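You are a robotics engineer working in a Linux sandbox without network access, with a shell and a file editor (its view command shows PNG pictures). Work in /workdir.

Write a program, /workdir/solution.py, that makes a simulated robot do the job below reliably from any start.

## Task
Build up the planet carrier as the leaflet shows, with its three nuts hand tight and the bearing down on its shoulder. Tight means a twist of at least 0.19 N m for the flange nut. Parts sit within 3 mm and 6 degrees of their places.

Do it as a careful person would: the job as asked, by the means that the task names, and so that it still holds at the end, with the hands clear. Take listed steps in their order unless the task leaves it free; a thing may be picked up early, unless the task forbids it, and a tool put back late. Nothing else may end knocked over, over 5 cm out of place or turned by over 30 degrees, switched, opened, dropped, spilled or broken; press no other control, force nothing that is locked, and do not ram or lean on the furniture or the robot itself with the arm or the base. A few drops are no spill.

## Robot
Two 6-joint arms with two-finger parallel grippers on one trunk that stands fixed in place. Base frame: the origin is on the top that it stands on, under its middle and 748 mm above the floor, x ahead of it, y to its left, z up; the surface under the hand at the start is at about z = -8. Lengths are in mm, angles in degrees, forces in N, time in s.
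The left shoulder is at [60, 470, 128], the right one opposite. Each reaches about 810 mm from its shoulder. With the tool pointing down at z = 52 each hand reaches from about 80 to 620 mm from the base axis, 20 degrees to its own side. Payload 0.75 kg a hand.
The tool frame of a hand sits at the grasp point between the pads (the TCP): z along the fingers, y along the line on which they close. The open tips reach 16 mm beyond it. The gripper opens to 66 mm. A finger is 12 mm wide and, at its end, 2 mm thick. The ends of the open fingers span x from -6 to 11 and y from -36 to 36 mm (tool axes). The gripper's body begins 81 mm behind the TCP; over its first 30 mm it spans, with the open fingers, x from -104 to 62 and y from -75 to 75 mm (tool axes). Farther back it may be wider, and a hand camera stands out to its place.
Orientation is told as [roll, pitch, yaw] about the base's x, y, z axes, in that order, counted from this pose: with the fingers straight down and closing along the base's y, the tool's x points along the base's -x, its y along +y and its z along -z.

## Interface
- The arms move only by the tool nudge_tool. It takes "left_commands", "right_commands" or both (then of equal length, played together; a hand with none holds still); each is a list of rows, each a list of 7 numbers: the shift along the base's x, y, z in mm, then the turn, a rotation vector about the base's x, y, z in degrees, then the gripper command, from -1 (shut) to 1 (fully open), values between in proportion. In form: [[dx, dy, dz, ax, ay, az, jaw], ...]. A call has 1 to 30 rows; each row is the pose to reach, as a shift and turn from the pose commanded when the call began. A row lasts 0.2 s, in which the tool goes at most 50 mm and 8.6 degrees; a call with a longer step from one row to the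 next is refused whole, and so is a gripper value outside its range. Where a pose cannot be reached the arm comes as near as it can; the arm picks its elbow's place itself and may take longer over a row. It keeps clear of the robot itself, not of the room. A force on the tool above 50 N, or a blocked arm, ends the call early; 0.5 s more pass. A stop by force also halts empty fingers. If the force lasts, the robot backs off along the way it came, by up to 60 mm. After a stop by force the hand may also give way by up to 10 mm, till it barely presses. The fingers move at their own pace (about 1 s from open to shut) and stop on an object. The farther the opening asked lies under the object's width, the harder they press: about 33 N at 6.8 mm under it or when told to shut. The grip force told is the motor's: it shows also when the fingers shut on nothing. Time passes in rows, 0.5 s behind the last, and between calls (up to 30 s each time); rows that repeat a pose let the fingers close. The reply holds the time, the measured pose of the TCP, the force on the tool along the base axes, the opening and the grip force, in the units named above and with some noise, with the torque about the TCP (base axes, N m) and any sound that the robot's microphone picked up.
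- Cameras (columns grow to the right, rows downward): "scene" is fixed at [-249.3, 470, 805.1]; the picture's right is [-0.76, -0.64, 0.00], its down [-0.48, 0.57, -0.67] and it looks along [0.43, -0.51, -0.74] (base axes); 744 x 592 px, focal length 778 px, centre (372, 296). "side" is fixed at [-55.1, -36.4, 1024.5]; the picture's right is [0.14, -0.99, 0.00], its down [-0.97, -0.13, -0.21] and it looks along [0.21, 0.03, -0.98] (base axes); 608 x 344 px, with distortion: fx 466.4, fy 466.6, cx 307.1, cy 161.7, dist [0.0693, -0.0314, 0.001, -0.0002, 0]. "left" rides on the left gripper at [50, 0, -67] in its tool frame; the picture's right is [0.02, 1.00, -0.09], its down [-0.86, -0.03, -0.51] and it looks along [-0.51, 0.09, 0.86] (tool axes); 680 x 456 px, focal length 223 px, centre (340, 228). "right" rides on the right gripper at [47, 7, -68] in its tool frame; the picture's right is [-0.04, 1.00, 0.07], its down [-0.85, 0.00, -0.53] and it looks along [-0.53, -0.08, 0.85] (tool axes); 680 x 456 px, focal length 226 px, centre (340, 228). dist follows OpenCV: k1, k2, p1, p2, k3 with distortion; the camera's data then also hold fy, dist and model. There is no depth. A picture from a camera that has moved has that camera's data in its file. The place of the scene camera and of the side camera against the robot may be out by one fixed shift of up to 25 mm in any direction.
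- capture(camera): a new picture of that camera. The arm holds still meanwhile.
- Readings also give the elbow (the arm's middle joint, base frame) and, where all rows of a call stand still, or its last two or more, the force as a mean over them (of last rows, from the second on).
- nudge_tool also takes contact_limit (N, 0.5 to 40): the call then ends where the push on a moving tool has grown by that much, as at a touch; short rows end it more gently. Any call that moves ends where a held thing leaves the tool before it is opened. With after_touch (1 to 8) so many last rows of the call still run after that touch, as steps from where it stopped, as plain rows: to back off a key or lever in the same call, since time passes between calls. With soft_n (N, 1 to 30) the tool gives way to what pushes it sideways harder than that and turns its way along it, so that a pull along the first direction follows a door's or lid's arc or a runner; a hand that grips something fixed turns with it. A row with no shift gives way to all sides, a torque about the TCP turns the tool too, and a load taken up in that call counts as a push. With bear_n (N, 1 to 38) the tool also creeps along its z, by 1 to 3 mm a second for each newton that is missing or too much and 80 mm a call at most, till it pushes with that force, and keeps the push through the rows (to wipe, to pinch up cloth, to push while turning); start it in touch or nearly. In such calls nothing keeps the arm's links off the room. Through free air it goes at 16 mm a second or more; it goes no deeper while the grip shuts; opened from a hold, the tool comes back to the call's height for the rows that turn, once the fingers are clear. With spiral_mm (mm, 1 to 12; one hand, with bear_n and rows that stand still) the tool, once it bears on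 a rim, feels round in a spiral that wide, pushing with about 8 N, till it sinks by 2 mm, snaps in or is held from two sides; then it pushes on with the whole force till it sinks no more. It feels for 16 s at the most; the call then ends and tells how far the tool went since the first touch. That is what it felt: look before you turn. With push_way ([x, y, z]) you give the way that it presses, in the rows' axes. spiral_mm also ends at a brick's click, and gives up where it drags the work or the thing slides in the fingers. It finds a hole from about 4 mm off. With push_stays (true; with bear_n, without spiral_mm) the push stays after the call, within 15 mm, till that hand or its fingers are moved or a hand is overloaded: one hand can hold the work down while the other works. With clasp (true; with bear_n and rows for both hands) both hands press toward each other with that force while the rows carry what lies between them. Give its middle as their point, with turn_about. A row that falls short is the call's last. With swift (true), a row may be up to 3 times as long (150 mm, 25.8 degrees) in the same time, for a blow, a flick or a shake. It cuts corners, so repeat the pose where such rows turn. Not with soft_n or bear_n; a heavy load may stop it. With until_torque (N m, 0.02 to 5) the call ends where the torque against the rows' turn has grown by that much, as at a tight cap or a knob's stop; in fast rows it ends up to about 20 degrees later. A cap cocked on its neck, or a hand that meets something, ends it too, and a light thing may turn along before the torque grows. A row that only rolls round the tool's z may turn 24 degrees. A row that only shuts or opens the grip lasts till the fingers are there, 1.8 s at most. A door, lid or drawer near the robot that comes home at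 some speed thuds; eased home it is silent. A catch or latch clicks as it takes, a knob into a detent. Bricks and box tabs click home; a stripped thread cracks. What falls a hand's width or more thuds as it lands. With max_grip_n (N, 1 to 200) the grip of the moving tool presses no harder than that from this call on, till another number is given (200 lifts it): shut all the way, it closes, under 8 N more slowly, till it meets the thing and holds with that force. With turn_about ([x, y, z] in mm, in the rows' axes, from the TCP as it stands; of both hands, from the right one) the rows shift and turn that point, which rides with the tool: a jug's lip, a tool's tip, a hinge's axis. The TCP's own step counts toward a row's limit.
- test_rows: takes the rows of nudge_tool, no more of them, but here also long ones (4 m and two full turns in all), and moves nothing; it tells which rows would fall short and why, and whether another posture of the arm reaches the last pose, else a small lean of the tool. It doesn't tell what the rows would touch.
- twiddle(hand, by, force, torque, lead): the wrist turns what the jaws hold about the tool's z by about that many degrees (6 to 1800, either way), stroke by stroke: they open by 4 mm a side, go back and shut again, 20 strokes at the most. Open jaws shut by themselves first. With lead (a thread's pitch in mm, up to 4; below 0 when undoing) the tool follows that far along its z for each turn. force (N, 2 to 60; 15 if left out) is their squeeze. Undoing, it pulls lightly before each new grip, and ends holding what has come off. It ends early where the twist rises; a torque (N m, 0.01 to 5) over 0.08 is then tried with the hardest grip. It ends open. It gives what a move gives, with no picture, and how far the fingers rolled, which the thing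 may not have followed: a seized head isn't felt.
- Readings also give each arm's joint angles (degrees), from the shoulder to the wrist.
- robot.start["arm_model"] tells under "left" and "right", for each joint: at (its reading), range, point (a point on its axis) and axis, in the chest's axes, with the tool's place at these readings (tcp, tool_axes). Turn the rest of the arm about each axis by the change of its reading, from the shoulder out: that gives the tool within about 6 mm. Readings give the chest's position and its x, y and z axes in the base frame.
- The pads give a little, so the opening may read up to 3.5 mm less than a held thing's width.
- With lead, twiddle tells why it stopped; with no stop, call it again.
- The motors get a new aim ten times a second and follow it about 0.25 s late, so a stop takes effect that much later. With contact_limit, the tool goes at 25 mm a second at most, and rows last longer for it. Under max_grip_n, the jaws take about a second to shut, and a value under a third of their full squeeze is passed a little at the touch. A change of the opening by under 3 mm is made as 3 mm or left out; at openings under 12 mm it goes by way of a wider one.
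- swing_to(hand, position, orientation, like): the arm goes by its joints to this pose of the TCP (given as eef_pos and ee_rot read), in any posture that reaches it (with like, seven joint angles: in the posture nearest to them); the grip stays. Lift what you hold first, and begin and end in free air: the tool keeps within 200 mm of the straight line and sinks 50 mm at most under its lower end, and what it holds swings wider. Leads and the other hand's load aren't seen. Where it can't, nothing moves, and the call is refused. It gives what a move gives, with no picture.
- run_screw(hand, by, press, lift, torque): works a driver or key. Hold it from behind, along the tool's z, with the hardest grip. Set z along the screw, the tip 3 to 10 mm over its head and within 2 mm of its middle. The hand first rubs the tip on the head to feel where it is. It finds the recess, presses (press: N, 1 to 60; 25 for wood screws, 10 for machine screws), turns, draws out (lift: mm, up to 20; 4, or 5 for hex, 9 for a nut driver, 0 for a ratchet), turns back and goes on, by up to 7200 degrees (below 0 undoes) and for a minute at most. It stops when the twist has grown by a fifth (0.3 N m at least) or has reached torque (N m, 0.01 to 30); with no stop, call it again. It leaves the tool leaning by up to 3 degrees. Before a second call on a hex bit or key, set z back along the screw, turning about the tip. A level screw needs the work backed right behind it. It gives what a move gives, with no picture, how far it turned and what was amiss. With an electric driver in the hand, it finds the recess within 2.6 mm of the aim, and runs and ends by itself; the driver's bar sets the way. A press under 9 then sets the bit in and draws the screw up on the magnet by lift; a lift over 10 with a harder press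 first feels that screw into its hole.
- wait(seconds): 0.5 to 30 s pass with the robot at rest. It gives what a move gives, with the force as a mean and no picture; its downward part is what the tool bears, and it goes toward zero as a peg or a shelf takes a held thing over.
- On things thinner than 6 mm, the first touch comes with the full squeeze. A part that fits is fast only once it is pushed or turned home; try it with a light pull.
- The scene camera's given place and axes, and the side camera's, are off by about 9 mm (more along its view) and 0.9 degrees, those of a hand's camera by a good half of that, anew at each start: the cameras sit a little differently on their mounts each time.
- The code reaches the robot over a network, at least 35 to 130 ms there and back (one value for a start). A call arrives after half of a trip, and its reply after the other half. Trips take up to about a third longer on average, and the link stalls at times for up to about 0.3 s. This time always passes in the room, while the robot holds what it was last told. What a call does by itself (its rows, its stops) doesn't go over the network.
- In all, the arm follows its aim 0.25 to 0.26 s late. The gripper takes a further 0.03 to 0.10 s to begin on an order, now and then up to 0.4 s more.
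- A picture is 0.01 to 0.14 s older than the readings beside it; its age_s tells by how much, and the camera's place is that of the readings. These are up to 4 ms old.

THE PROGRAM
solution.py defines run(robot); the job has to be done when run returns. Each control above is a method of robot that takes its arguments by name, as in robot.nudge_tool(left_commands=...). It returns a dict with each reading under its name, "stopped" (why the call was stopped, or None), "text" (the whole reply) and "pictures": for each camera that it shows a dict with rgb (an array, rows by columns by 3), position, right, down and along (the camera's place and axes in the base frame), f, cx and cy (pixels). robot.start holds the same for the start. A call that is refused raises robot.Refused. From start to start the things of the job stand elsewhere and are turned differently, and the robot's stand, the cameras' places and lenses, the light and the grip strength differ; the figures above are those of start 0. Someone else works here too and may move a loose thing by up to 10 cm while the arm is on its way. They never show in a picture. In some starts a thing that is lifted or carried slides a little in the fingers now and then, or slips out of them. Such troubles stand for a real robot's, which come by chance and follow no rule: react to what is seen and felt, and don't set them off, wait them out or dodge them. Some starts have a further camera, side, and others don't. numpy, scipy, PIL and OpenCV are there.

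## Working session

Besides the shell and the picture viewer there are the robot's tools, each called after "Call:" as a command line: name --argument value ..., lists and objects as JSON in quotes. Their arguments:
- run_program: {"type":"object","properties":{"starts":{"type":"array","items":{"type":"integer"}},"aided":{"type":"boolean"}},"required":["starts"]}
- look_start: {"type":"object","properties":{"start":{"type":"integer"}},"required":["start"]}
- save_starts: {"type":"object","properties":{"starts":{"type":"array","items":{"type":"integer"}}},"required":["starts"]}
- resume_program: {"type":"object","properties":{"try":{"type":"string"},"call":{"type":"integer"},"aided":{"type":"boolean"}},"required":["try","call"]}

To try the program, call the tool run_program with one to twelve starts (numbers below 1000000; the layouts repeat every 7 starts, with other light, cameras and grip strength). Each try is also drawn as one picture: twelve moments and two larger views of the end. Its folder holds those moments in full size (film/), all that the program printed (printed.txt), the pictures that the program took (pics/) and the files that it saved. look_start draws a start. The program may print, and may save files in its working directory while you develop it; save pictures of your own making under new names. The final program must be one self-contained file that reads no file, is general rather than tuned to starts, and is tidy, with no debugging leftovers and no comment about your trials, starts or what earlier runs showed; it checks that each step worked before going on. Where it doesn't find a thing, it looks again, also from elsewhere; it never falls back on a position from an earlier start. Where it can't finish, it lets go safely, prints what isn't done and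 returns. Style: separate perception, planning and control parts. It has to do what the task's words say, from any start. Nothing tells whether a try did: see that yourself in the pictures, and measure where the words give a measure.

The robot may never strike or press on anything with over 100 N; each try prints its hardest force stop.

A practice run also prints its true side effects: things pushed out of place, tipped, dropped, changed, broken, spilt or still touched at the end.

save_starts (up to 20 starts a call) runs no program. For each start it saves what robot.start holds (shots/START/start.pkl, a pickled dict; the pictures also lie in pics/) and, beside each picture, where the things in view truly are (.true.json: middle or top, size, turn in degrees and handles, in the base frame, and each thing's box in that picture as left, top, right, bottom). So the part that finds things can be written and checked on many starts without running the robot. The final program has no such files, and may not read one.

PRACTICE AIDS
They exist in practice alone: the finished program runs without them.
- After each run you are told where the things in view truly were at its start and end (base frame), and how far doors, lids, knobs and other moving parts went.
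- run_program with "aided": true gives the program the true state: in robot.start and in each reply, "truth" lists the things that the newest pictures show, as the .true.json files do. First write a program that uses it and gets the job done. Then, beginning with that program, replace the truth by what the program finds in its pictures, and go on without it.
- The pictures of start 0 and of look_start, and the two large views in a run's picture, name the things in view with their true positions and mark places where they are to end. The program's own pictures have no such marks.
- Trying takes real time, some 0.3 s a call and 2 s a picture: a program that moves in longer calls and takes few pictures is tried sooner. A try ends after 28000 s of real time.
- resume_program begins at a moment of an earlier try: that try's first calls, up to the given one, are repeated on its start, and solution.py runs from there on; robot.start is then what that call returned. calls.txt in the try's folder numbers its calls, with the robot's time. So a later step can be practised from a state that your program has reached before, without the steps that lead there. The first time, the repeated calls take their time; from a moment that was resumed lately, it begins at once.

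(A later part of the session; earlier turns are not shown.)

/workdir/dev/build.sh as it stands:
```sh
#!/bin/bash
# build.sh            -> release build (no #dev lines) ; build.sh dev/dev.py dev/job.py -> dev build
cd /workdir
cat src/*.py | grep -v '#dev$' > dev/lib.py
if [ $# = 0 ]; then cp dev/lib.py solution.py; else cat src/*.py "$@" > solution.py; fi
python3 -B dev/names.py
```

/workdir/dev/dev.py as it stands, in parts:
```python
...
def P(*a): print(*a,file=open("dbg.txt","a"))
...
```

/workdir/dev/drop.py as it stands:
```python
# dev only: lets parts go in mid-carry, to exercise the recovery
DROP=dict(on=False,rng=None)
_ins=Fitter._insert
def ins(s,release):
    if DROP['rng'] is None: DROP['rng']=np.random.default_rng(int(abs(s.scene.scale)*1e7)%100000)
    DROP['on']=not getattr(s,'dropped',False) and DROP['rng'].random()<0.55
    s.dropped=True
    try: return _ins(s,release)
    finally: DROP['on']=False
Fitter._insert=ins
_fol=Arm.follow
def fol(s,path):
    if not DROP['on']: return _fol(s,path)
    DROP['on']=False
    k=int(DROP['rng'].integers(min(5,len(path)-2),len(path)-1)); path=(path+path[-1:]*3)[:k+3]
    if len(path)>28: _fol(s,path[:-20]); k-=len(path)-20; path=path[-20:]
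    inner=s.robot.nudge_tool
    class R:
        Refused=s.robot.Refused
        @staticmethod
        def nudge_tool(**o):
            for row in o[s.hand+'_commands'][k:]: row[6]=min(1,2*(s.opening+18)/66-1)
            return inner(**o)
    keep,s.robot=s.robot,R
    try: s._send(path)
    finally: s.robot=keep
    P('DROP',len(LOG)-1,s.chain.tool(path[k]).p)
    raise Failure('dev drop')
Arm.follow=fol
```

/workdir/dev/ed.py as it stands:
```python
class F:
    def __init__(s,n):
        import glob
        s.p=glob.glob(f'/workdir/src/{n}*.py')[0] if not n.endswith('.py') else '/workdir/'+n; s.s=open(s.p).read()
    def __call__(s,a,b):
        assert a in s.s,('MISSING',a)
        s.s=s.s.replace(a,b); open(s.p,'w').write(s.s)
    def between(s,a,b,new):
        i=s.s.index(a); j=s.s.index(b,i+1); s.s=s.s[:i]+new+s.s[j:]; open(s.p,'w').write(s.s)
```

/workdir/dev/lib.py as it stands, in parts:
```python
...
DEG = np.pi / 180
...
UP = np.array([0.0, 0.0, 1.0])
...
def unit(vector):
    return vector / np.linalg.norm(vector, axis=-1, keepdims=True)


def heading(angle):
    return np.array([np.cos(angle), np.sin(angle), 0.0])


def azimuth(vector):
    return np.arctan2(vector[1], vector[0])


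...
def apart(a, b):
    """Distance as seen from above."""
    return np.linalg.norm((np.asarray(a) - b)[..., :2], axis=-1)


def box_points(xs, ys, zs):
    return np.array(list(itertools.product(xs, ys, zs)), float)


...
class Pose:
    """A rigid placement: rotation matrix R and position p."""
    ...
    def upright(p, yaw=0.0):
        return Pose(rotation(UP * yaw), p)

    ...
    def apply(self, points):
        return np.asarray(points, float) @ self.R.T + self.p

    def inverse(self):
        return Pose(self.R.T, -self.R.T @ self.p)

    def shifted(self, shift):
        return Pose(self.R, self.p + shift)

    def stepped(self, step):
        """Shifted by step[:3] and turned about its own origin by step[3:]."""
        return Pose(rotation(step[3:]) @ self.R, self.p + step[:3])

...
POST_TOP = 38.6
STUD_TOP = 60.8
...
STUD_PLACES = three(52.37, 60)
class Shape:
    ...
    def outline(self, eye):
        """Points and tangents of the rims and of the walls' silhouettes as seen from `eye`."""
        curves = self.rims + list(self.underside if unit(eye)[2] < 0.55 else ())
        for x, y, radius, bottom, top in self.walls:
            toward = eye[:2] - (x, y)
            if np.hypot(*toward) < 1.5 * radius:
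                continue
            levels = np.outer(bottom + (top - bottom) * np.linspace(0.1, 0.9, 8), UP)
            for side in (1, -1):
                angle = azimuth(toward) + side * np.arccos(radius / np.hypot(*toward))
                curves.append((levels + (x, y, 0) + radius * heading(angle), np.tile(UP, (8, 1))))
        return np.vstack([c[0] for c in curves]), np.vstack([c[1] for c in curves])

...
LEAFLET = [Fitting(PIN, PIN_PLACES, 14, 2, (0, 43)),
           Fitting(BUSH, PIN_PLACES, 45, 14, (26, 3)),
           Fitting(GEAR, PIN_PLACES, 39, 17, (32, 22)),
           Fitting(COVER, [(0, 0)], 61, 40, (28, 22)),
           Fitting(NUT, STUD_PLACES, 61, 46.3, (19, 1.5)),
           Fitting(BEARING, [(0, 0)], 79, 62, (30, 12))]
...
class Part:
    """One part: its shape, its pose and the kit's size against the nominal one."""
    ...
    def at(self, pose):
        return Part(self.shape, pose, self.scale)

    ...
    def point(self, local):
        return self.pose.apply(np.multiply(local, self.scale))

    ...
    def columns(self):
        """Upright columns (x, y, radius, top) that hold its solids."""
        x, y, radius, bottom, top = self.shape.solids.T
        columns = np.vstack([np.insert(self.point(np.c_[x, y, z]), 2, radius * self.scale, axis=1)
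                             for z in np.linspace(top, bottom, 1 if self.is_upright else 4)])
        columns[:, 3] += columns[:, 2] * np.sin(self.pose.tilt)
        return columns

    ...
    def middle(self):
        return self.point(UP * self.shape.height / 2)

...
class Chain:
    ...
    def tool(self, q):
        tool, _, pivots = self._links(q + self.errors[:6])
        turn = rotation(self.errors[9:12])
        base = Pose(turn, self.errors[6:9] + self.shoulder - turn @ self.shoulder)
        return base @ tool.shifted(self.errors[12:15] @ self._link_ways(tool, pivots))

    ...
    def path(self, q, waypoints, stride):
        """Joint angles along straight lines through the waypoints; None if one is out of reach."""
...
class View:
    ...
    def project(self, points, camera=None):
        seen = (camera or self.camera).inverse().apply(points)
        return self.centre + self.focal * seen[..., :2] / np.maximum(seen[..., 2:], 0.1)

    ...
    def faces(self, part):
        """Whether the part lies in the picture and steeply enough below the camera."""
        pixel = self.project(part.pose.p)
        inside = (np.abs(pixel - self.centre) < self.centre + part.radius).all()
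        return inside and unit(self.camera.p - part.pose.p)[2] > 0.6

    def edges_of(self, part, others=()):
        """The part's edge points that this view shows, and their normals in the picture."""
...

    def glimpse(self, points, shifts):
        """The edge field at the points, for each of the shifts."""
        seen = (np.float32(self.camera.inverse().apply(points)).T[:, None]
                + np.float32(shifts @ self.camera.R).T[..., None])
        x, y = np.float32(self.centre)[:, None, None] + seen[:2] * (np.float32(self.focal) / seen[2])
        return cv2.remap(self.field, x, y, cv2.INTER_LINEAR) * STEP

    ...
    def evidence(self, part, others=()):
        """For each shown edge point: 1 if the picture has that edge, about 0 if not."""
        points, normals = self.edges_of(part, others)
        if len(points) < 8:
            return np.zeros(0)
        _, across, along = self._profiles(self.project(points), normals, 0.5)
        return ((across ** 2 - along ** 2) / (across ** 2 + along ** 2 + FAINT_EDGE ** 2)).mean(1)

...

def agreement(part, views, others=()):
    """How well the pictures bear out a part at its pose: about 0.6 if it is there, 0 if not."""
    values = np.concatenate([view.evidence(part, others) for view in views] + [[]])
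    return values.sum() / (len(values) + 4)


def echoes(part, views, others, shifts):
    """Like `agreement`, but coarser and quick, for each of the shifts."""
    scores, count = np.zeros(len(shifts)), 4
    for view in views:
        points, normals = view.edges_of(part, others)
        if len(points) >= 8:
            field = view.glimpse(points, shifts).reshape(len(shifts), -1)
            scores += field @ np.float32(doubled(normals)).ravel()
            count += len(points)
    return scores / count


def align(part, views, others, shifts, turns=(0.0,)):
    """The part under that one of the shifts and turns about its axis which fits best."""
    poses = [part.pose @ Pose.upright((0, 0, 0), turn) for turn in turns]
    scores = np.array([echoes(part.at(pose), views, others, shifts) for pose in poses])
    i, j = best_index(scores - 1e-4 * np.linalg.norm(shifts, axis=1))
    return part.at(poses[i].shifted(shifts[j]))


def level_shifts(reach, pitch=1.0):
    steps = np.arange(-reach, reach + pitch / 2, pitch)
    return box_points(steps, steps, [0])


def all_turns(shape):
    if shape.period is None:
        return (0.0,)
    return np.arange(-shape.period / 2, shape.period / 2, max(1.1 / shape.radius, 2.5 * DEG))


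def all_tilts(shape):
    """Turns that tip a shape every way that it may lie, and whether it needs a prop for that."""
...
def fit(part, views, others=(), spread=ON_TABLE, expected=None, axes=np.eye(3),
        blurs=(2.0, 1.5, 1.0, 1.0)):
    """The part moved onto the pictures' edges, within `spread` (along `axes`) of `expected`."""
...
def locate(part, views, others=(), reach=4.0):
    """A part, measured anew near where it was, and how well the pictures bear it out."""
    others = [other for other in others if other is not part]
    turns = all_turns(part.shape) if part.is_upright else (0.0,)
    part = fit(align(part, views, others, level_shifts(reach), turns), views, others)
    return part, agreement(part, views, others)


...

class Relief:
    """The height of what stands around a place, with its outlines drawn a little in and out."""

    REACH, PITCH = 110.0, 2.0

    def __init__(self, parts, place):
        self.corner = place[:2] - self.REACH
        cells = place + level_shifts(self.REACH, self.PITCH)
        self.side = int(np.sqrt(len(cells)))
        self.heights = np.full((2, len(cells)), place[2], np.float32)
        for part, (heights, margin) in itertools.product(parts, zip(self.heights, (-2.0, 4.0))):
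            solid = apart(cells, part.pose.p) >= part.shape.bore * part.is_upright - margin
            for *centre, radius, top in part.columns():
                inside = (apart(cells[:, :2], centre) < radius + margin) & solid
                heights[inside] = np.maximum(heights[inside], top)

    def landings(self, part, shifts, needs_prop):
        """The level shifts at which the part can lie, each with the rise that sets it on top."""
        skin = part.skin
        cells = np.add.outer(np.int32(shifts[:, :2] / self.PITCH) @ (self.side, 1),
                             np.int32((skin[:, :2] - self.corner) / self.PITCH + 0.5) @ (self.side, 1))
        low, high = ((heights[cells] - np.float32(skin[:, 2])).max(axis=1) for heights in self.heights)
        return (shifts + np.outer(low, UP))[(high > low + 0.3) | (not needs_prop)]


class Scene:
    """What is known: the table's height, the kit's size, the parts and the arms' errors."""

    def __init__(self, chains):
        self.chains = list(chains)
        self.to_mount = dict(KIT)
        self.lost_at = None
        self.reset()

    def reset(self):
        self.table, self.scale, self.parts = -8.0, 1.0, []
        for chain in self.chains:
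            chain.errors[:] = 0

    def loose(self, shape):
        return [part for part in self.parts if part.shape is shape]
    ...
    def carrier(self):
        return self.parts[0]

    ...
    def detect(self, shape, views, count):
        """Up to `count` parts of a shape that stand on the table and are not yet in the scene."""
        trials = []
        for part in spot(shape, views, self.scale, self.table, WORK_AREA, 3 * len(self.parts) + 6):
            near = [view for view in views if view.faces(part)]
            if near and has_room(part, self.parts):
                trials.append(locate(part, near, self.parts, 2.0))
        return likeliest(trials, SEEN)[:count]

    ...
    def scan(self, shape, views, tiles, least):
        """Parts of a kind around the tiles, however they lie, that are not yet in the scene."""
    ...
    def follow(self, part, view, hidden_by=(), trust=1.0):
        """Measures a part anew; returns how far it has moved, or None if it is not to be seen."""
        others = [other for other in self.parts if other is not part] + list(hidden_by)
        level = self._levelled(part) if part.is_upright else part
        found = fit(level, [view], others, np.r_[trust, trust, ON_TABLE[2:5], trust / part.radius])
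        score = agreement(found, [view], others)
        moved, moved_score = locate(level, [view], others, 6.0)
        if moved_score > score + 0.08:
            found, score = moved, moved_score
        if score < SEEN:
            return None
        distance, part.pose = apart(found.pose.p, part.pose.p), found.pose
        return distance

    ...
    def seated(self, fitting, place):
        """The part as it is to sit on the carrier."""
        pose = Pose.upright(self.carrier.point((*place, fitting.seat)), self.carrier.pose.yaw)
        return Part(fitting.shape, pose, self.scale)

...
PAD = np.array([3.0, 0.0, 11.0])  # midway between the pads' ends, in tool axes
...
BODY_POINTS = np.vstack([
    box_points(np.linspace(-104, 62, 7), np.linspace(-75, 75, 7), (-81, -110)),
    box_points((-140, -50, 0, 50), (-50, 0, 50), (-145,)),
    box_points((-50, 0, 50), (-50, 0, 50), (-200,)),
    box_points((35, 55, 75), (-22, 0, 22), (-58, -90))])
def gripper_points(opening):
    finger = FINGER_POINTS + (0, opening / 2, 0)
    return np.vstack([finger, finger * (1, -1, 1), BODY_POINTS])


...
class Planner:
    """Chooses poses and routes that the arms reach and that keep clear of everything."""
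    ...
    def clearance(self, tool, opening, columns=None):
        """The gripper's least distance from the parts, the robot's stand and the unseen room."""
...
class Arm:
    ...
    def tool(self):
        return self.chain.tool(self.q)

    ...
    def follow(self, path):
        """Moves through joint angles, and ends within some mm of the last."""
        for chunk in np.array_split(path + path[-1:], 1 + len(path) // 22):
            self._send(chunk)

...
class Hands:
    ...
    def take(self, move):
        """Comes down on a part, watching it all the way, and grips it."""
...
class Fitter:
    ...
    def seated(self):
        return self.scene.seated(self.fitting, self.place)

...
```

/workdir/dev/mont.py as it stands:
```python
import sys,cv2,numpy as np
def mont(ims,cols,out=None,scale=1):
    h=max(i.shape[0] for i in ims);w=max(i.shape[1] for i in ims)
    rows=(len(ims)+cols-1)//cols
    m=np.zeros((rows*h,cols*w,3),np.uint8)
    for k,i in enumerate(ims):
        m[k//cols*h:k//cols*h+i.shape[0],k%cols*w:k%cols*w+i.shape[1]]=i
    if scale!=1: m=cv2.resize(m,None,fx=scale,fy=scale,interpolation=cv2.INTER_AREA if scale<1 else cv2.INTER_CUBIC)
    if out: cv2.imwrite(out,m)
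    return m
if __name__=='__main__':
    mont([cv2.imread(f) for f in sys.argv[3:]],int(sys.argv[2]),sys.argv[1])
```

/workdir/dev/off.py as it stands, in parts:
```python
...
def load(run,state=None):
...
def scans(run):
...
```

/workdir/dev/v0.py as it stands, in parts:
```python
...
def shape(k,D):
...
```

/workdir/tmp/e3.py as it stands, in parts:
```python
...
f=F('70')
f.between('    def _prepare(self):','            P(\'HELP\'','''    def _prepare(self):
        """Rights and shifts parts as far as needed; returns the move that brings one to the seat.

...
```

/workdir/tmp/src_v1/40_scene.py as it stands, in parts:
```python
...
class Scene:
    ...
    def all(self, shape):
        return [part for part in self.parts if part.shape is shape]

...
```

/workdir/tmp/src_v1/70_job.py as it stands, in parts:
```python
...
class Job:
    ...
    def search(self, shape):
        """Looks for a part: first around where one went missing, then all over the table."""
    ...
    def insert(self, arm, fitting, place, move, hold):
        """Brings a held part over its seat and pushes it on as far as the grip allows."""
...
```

View /workdir/tmp/a.png

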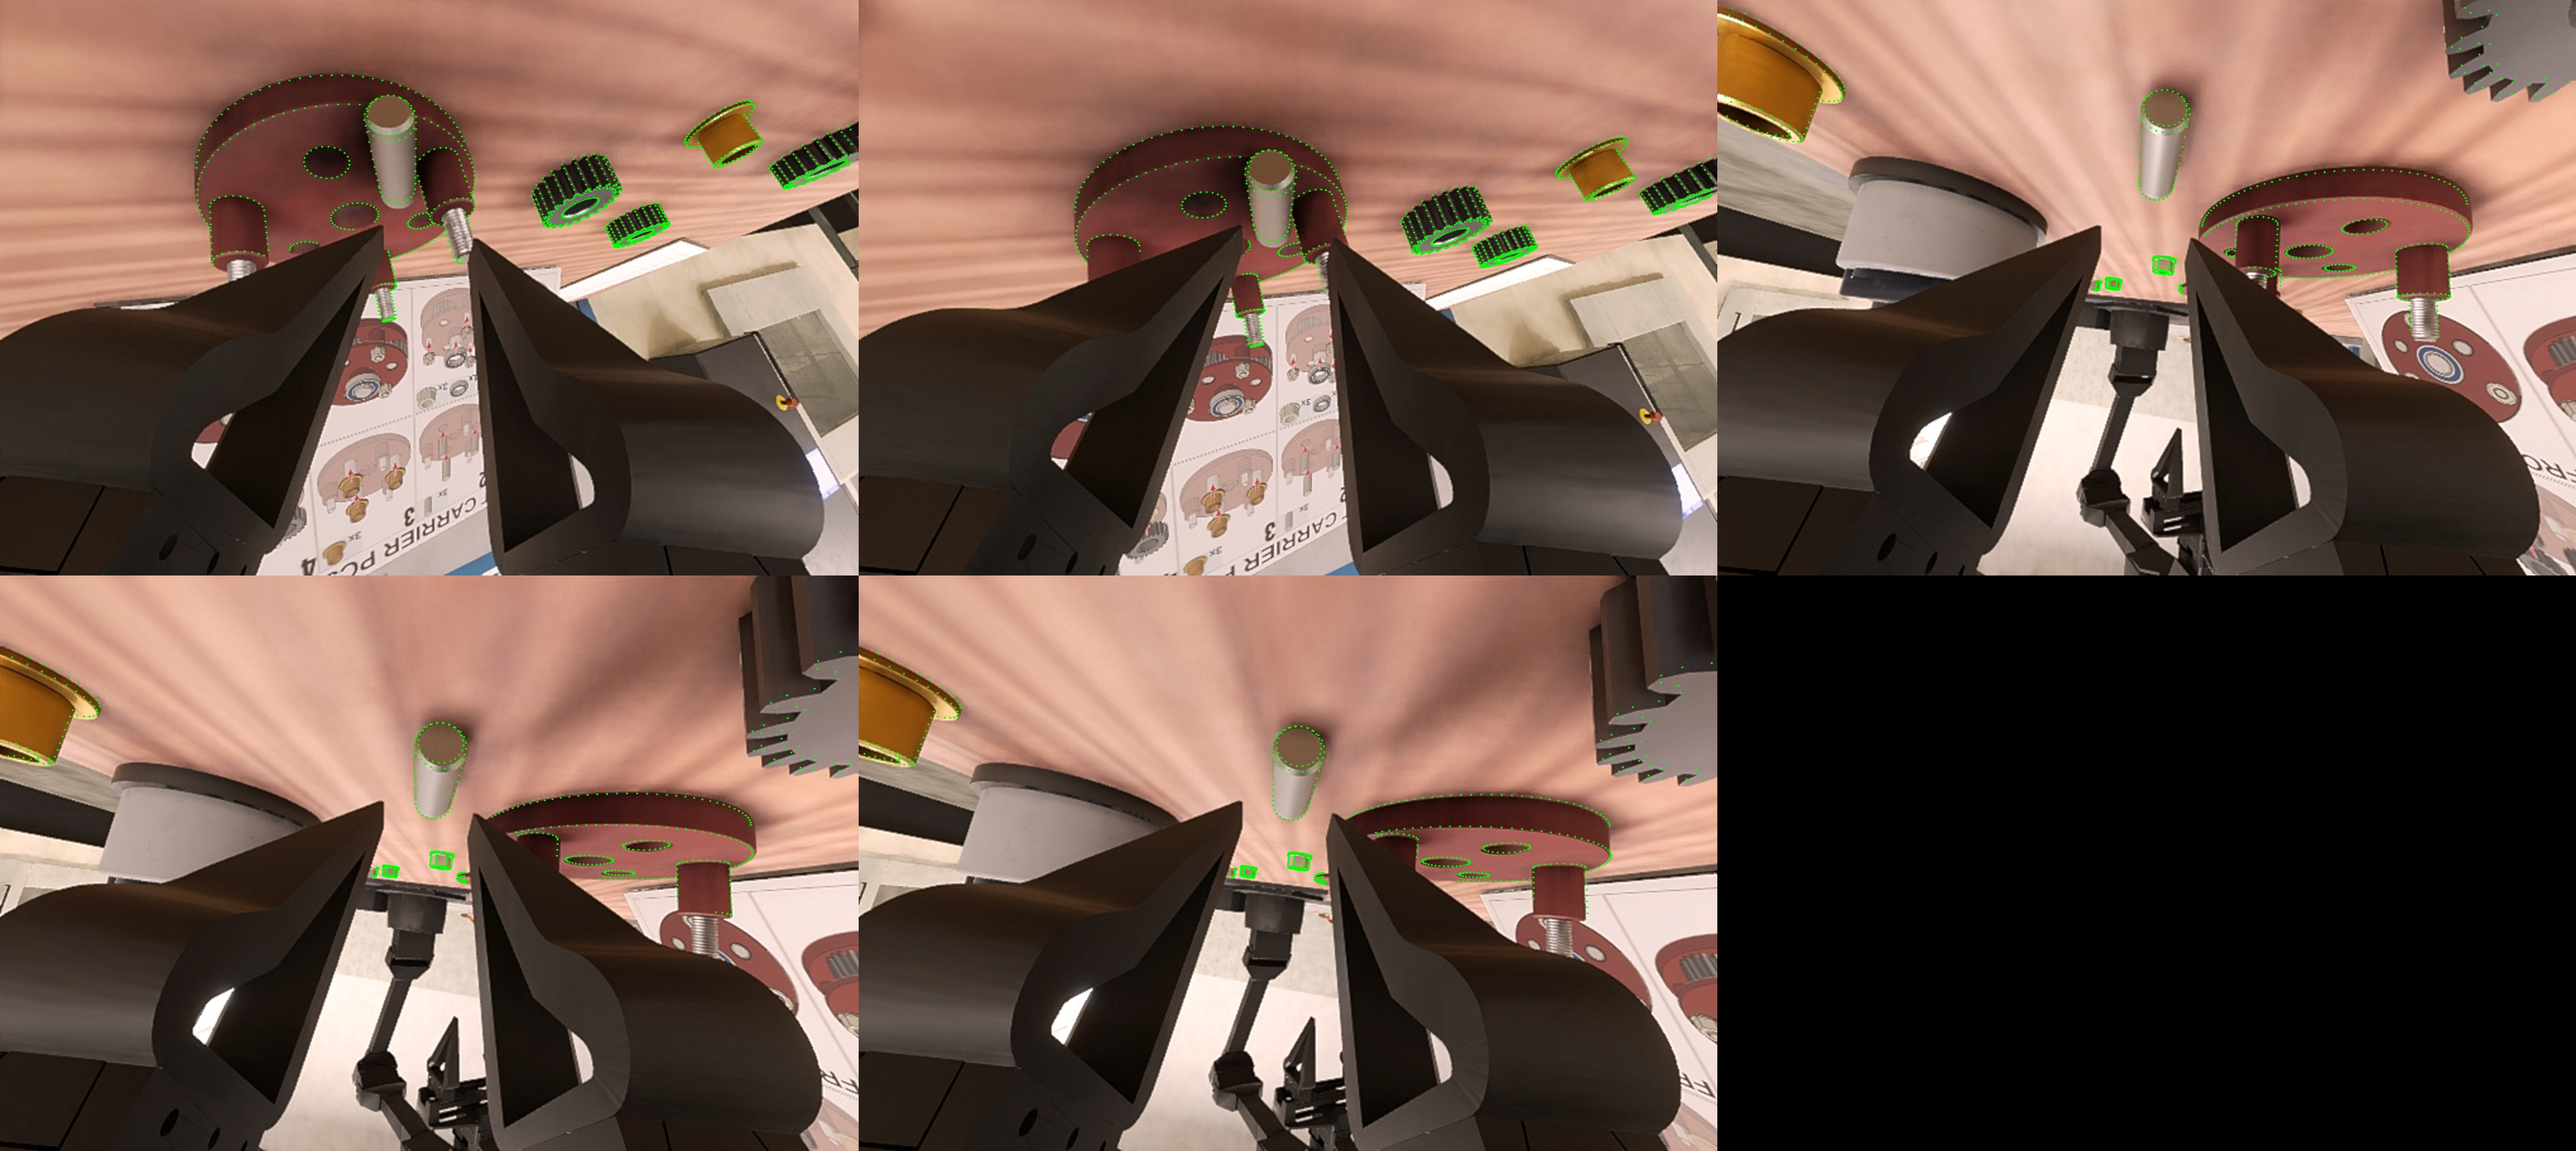

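```bash
cd /workdir && cat > tmp/t23.py <<'E'
import sys; sys.path.insert(0,'dev')
from off import *
L,ch,S,mk=load('019_start11'); Pl=Planner(S); c=ch['left']
print(S.table,S.scale)
for i,d in ((150,(0,0,0)),(221,(0,0,0)),(263,(-1,3.3,0))):
    q,rd=mk.q(i,'left'); t=c.tool(q); w=rd['left_opening']
    pts=t.apply(gripper_points(w)); print(i,'tip z',pts[:,2].min()-S.table,'body',t.apply(BODY_POINTS)[:,2].min()-S.table,'pad',t.apply(PAD),[ (p.shape.name,round(Pl.clearance(t,w,p.columns()),1)) for p in S.parts if Pl.clearance(t,w,p.columns())<Pl.clearance(t,w,np.zeros((0,4)))], Pl.clearance(t,w,np.zeros((0,4))))
    for s in STUD_PLACES:
        print('   ',[t.inverse().apply(S.carrier.point((*s,z))+d).round(1) for z in (STUD_TOP,POST_TOP)])
    print([ (e['name'],e['centre'],e['yaw']) for e in L[i+3 if i>200 else 143][2].get('truth',[]) if 'carrier' in e['name'] or e['tilt']])
E
python3 -B tmp/t23.py
```

```text
-8.293923701292039 0.9484097548172209
150 tip z 12.57646714935107 body 35.95473050156216 pad [165.74  -0.59  16.76] [] 3.9768622191888667
    [array([-102.8,   -3.2,   36.1]), array([-92.2, -10.3,  52.8])]
    [array([-30.4,  30.4,   4.1]), array([-19.7,  23.3,  20.8])]
    [array([-52.8, -50.2, -15.8]), array([-42.2, -57.3,   1. ])]
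[('planet pin', [176.0, 5.0, 12.0], -75.0), ('carrier cover', [207.0, -210.0, 9.0], -81.0), ('planet carrier', [223.0, -6.0, 20.0], -132.0)]
221 tip z -0.324409926112164 body 13.676538357787486 pad [140.52  74.81  -0.74] [('pin', np.float64(8.2))] 9.676538357787486
    [array([-67.7, 136.8,   3. ]), array([-54.1, 137. ,  19.1])]
    [array([-62.6,  50.9,  -0.1]), array([-49. ,  51.2,  16. ])]
    [array([-121.9,   88.8,   49.4]), array([-108.4,   89. ,   65.5])]
[('planet pin', [142.0, 74.0, -2.0], 171.0), ('carrier cover', [207.0, -210.0, 9.0], -81.0), ('planet carrier', [223.0, -2.0, 20.0], -134.0)]
263 tip z -0.27786895627461483 body 13.398786176846821 pad [141.04  75.37  -0.53] [('pin', np.float64(8.3))] 9.398786176846821
    [array([-67.3, 134. ,   1.3]), array([-53.6, 134.5,  17.3])]
    [array([-61.1,  48.2,  -1.5]), array([-47.5,  48.7,  14.6])]
    [array([-120.8,   85.5,   48. ]), array([-107.2,   86. ,   64.1])]
[('planet pin', [142.0, 74.0, -2.0], 171.0), ('carrier cover', [207.0, -210.0, 9.0], -81.0), ('planet carrier', [223.0, -2.0, 20.0], -134.0)]
```

```bash
cd /workdir && cat > tmp/e4.py <<'E'
import sys; sys.path.insert(0,'dev')
from ed import F
f=F('30')
f('''    def glimpse(self''','''    def without(self, parts):
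        """This view, blind to the edges that the given parts account for."""
        view = copy.copy(self)
        view.free = self.free.copy()
        for part in filter(self.faces, parts):
            points, normals = self.edges_of(part, parts)
            along = 2.5 * normals[:, ::-1] * (-1, 1)
            strokes = self.project(points)[:, None] + np.stack([along, -along], axis=1)
            cv2.polylines(view.free, list(np.round(strokes).astype(np.int32)), False, 0, 3)
        view.field = self.field * view.free[..., None]
        return view

    def glimpse(self''')
f('''def agreement(part, views, others=()):
    """How well the pictures bear out a part at its pose: about 0.6 if it is there, 0 if not."""
    values = np.concatenate([view.evidence(part, others) for view in views] + [[]])
    return values.sum() / (len(values) + 4)
''','''def agreement(part, views, others=(), doubt=4):
    """How well the pictures bear out a part at its pose: about 0.6 if it is there, 0 if not.

    `doubt` is a number of edge points that count against it from the outset.
    """
    values = np.concatenate([view.evidence(part, others) for view in views] + [[]])
    return values.sum() / (len(values) + doubt)
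''')
f('''def echoes(part, views, others, shifts):''','''def echoes(part, views, others, shifts, doubt=4):''')
f('np.zeros(len(shifts)), 4','np.zeros(len(shifts)), doubt')
f=F('10')
f('''        curves = self.rims + list(self.underside if unit(eye)[2] < 0.55 else ())
''','''        sideways = unit(eye)[2] < 0.55
        curves, count = (self.rims + list(self.underside), 16) if sideways else (list(self.rims), 8)
''')
f('np.linspace(0.1, 0.9, 8), UP)','np.linspace(0.1, 0.9, count), UP)')
f('np.tile(UP, (8, 1))))','np.tile(UP, (count, 1))))')
f=F('40')
f.between('class Relief:','class Scene:','''class Relief:
    """The height of what stands around a place, with its outlines drawn a little in and out."""

    REACH, PITCH = 130.0, 2.0

    def __init__(self, parts, place):
        self.corner = place[:2] - self.REACH
        cells = place + level_shifts(self.REACH, self.PITCH)
        self.strides = (int(np.sqrt(len(cells))), 1)
        self.heights = np.full((2, len(cells)), place[2], np.float32)
        for part, (heights, margin) in itertools.product(parts, zip(self.heights, (-2.5, 4.0))):
            solid = apart(cells, part.pose.p) >= part.shape.bore * part.is_upright - margin
            for *centre, radius, top in part.columns():
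                inside = (apart(cells[:, :2], centre) < radius + margin) & solid
                heights[inside] = np.maximum(heights[inside], top)

    def rises(self, part, shifts):
        """For each level shift, the least and the most by which the part must rise to lie on top."""
        skin = part.skin
        cells = np.add.outer(np.int32(shifts[:, :2] / self.PITCH) @ self.strides,
                             np.int32((skin[:, :2] - self.corner) / self.PITCH + 0.5) @ self.strides)
        return (self.heights.take(cells, axis=1, mode="clip") - np.float32(skin[:, 2])).max(axis=2)


class Search:
    """Looks for a part, however it lies, within 30 mm of the place of a probe."""

    DOUBT = 30
    NO_SHIFT = np.zeros((1, 3))

    def __init__(self, probe, views, others):
        self.probe, self.others, self.relief = probe, others, Relief(others, probe.pose.p)
        self.views = sorted(filter(lambda view: view.faces(probe), views),
                            key=lambda view: apart(view.project(probe.pose.p), view.centre * (1, 0.6)))

    def guesses(self):
        """Rough poses in which the shape seems to show, each with a score."""
        probe, shifts, guesses = self.probe, level_shifts(30, 2.0), []
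        spun, views = probe.shape.spun(), self.views[:3]
        for turn, needs_prop in all_tilts(spun) if len(views) > 1 else ():
            pose = Pose(turn @ probe.pose.R, probe.middle - turn[:, 2] * probe.height / 2)
            part = Part(spun, pose, probe.scale)
            least, most = self.relief.rises(part, shifts)
            landings = (shifts + np.outer(least, UP))[(most > least + 0.3) | (not needs_prop)]
            if len(landings):
                part = align(part, views, (), landings)
                score = echoes(part, views, self.others, self.NO_SHIFT, self.DOUBT)[0]
                guesses.append((probe.at(part.pose), score))
        return sorted(guesses, key=lambda guess: -guess[1])[:8]

    def refine(self, part):
        """A guess fitted freely, or as it would rest by itself if that fits as well, and its score."""
        views, others = self.views[:5], self.others
        part = align(part, views, others, box_points(*[(-1.2, 0, 1.2)] * 3), all_turns(part.shape))
        part = fit(part, views, others, np.repeat([3.0, 8 * DEG], 3), blurs=(2.5, 2, 1.5, 1, 1))
        least, most = self.relief.rises(part, self.NO_SHIFT)[:, 0]
        score = agreement(part, views, others, self.DOUBT) - 0.06 if least < 3 and most > -3 else 0.0
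        rest = min(part.shape.rests, key=lambda rest: abs(rest * DEG - part.pose.tilt)) * DEG
        if abs(rest - part.pose.tilt) < 15 * DEG:
            resting, _ = locate(self._resting(part, rest), views, others, 2.0)
            resting_score = agreement(resting, views, others, self.DOUBT)
            if resting_score > score:
                return resting, resting_score
        return part, score

    def _resting(self, part, tilt):
        tipping = heading(azimuth(part.pose.R[:, 2]) + np.pi / 2) * (tilt - part.pose.tilt)
        tipped = part.at(part.pose.stepped(np.r_[0, 0, 0, tipping]))
        tipped.pose = tipped.pose.shifted(part.middle - tipped.middle)
        return part.at(tipped.pose.shifted(UP * self.relief.rises(tipped, self.NO_SHIFT)[0]))


''')
f.between('''        trials = []
        for tile in tiles:''','''        P('scan\'''','''        views = [view.without(others) for view in views]
        searches = [Search(Part(shape, Pose.upright(tile, self.carrier.pose.yaw), self.scale), views,
                           [other for other in others if apart(other.pose.p, tile) < 200])
                    for tile in tiles]
        guesses = sorted(((search, *guess) for search in searches for guess in search.guesses()),
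                         key=lambda guess: -guess[2])
        trials = [search.refine(part) for search, part, _ in guesses[:40]]
''')
f.between('''    @staticmethod
    def _guesses''','''        found = fit(level,''','''    def follow(self, part, view, hidden_by=(), trust=1.0):
        """Measures a part anew; returns how far it has moved, or None if it is not to be seen."""
        others = [other for other in self.parts if other is not part] + list(hidden_by)
        z = self.table if part.pose.p[2] < self.table + 7 else part.pose.p[2]
        level = part.at(Pose.upright((*part.pose.p[:2], z), part.pose.yaw)) if part.is_upright else part
''')
E
python3 tmp/e4.py; dev/build.sh dev/dev.py dev/job.py dev/drop.py
cat > tmp/t24.py <<'E'
import sys; sys.path.insert(0,'dev')
from off import *
import lib
TR=[]
_l=lib.likeliest
def lk(trials,least): TR[:]=sorted(trials,key=lambda t:-t[1]); return _l(trials,least)
lib.likeliest=lk
for run in sys.argv[2:]:
    L,ch,S,mk,SC,setup=scans(run)
    for j in range(min(len(SC),int(sys.argv[1]))):
        if len(SC[j][1])>6: continue
        sh,V,tiles,least,T,res=setup(j); t=time.process_time(); S.scan(sh,V,tiles,least)
        known=[p.middle for p in S.parts if p.shape is sh]+[S.seated(LEAFLET[fi],pl).middle for fi,pl in SC[j][5] if LEAFLET[fi].shape is sh]
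        T=[e for e in T if all(apart(k,e['centre'])>12 for k in known) and np.abs(tiles-e['centre'])[:,:2].max(1).min()<32]
        tr=[(p,s) for p,s in TR if T and apart(p.middle,T[0]['centre'])<10 and min(abs(p.pose.tilt/DEG-T[0]['tilt']),abs(180-p.pose.tilt/DEG-T[0]['tilt']) if max(sh.rests.values())==90 else 99)<15]; fa=[(p,s) for p,s in TR if (p,s) not in tr]
        fmt=lambda l:'-' if not l else '%.2f %s t%d n%s'%(l[0][1],l[0][0].middle.round().astype(int).tolist(),round(l[0][0].pose.tilt/DEG),[len(v.edges_of(l[0][0],S.parts)[0]) for v in V])
        print(run[4:],j,sh.name,(T[0]['centre'],T[0]['tilt']) if T else '', 'TRUE' if T else '',fmt(tr) if T else '','| F',fmt(fa),'%.0fs'%(time.process_time()-t),flush=True)
E
(python3 -B tmp/t24.py 5 019_start7 019_start9 019_start10 019_start11 > tmp/o1.txt 2>&1 &  python3 -B tmp/t24.py 5 019_start8 019_start15 019_start19 > tmp/o2.txt 2>&1;  python3 -B tmp/t24.py 12 019_start13 >> tmp/o2.txt 2>&1; wait); cat tmp/o1.txt tmp/o2.txt | sed 's/\.0\([],]\)/\1/g'
```

```text
start7 0 pin    | F 0.18 [65, 126, 20] t33 n[0, 13, 34] 6s
start7 1 pin ([101, 189, 1], 90) TRUE 0.37 [96, 188, 2] t90 n[47, 91] | F 0.22 [78, 160, 5] t90 n[56, 81] 4s
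start7 2 pin ([101, 189, 1], 90) TRUE 0.33 [96, 188, 3] t90 n[0, 76, 44] | F 0.25 [59, 135, 15] t35 n[28, 0, 63] 6s
start7 3 pin ([101, 189, 1], 90) TRUE - | F 0.17 [0, 129, 45] t57 n[46, 56] 3s
start7 4 pin ([101, 189, 1], 90) TRUE 0.32 [97, 188, 3] t90 n[0, 72, 43] | F 0.25 [59, 133, 16] t35 n[24, 0, 60] 6s
start9 0 pin ([176, 94, 1], 90) TRUE - | F 0.14 [182, 78, 1] t90 n[80, 68, 93] 5s
start9 1 pin ([176, 94, 1], 90) TRUE 0.53 [178, 94, 1] t90 n[84, 84, 92, 93, 95, 0] | F 0.25 [19, 31, 2] t90 n[58, 68, 53, 93, 0, 0] 22s
start9 2 pin    | F 0.38 [177, 97, 2] t90 n[87, 84, 84] 7s
start9 3 pin    | F 0.18 [176, 262, 15] t0 n[56, 56, 55] 7s
start9 4 pin ([176, 94, 1], 90) TRUE 0.45 [178, 97, 1] t90 n[65, 68, 72, 41, 85, 95] | F 0.34 [149, 372, 1] t90 n[60, 93, 52, 0, 0, 0] 24s
start10 0 pin ([181, 111, 3], 90) TRUE 0.44 [184, 110, 3] t90 n[91, 92, 29] | F 0.20 [184, 136, 3] t90 n[68, 85, 0] 6s
start10 1 pin    | F 0.32 [184, 96, 3] t90 n[85, 88, 0] 7s
start10 2 pin ([181, 111, 3], 90) TRUE 0.50 [184, 110, 3] t90 n[93, 80, 85, 85, 84, 0] | F 0.32 [14, 71, 3] t90 n[85, 71, 60, 0, 13, 45] 24s
start10 3 pin    | F 0.19 [175, 107, 3] t90 n[84, 60, 70] 6s
start11 0 pin ([176, 5, 12], 90) TRUE 0.43 [175, 3, 11] t90 n[93, 32, 0] | F 0.18 [345, -75, -1] t90 n[0, 44, 76] 5s
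start11 1 pin ([142, 74, -2], 90) TRUE 0.47 [141, 71, -1] t90 n[92, 91, 69] | F 0.23 [214, 127, 12] t0 n[56, 0, 51] 5s
start8 0 pin ([253, 27, 4], 90) TRUE 0.42 [255, 33, 4] t90 n[61, 95, 83] | F 0.18 [197, -27, 29] t0 n[76, 0, 20] 7s
start8 1 pin ([253, 27, 4], 90) TRUE 0.42 [255, 33, 4] t90 n[78, 64, 87, 68, 30, 81] | F 0.24 [268, 39, 25] t90 n[84, 85, 85, 70, 39, 85] 26s
start8 2 pin    | F 0.15 [108, 120, 19] t0 n[0, 73, 14] 7s
start8 3 pin    | F 0.17 [52, 35, 4] t90 n[73, 87, 92] 6s
start8 4 pin ([253, 27, 4], 90) TRUE 0.40 [255, 35, 4] t90 n[69, 65, 0, 77, 79, 61] | F 0.24 [65, 330, 4] t90 n[0, 0, 0, 87, 0, 0] 26s
start15 0 pin ([175, 145, 4], 90) TRUE 0.42 [175, 151, 4] t90 n[90, 92, 49] | F 0.19 [268, 47, 22] t61 n[51, 68, 22] 6s
start15 1 pin    | F 0.35 [175, 151, 4] t90 n[0, 11, 92] 6s
start15 2 pin    | F 0.14 [278, 215, 24] t90 n[90, 87, 0] 5s
start15 3 pin ([175, 145, 4], 90) TRUE 0.41 [174, 154, 4] t90 n[7, 0, 95, 70, 92, 73] | F 0.32 [173, 155, 4] t90 n[11, 0, 84, 84, 69, 69] 19s
start15 4 pin    | F 0.40 [176, 149, 4] t90 n[84, 40, 0] 6s
start19 0 pin    | F 0.25 [191, 90, 8] t90 n[20, 77, 0] 6s
start19 1 pin ([205, 112, 2], 90) TRUE 0.45 [204, 113, 2] t90 n[91, 93, 68, 27, 90, 88] | F 0.29 [213, 140, 5] t90 n[41, 56, 68, 0, 55, 57] 25s
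start19 2 pin ([205, 112, 2], 90) TRUE 0.50 [204, 113, 2] t90 n[84, 92, 71] | F 0.18 [218, 138, 7] t73 n[62, 67, 50] 7s
start19 3 pin ([160, 112, 16], 0) TRUE 0.63 [158, 113, 16] t0 n[76, 77, 75] | F 0.22 [164, 98, 18] t42 n[69, 75, 70] 6s
start19 4 pin ([166, 139, 2], 90) TRUE - | F 0.22 [223, 139, 19] t47 n[8, 65, 0] 7s
start13 0 bush ([189, 52, 6], 0) TRUE 0.72 [194, 54, 5] t0 n[101, 107, 85] | F 0.15 [232, 33, 7] t104 n[132, 133, 104] 12s
start13 1 bush    | F 0.22 [219, 21, 20] t104 n[96, 121, 68] 10s
start13 2 bush ([135, 102, 6], 0) TRUE 0.71 [139, 103, 5] t0 n[101, 79, 96, 102, 0, 6] | F 0.36 [138, 103, 6] t180 n[100, 75, 64, 88, 0, 0] 37s
start13 3 bush ([135, 102, 6], 0) TRUE 0.68 [139, 103, 5] t0 n[100, 100, 102] | F 0.31 [139, 104, 6] t180 n[89, 95, 81] 6s
start13 4 bush ([125, 42, 6], 0) TRUE 0.70 [129, 43, 5] t0 n[101, 102, 101] | F 0.23 [50, 0, 7] t104 n[102, 0, 138] 12s
start13 5 gear ([231, 33, 13], 20) TRUE 0.47 [235, 34, 12] t20 n[120, 250, 117] | F 0.21 [246, 27, 18] t90 n[131, 252, 235] 25s
start13 6 gear ([241, 87, 5], 0) TRUE 0.73 [246, 89, 4] t0 n[165, 186, 186] | F 0.24 [232, 41, 21] t77 n[0, 252, 252] 13s
start13 7 gear ([279, 222, 5], 0) TRUE 0.74 [283, 224, 4] t0 n[186, 185, 186] | F 0.18 [243, 151, 18] t90 n[13, 252, 252] 12s
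start13 8 cover    | F 0.76 [202, -153, 20] t6 n[54, 343, 102] 118s
start13 9 bearing ([183, -229, 0], 0) TRUE 0.85 [188, -228, 0] t0 n[77, 172, 104] | F 0.26 [201, -241, 17] t90 n[20, 179, 73] 6s
```

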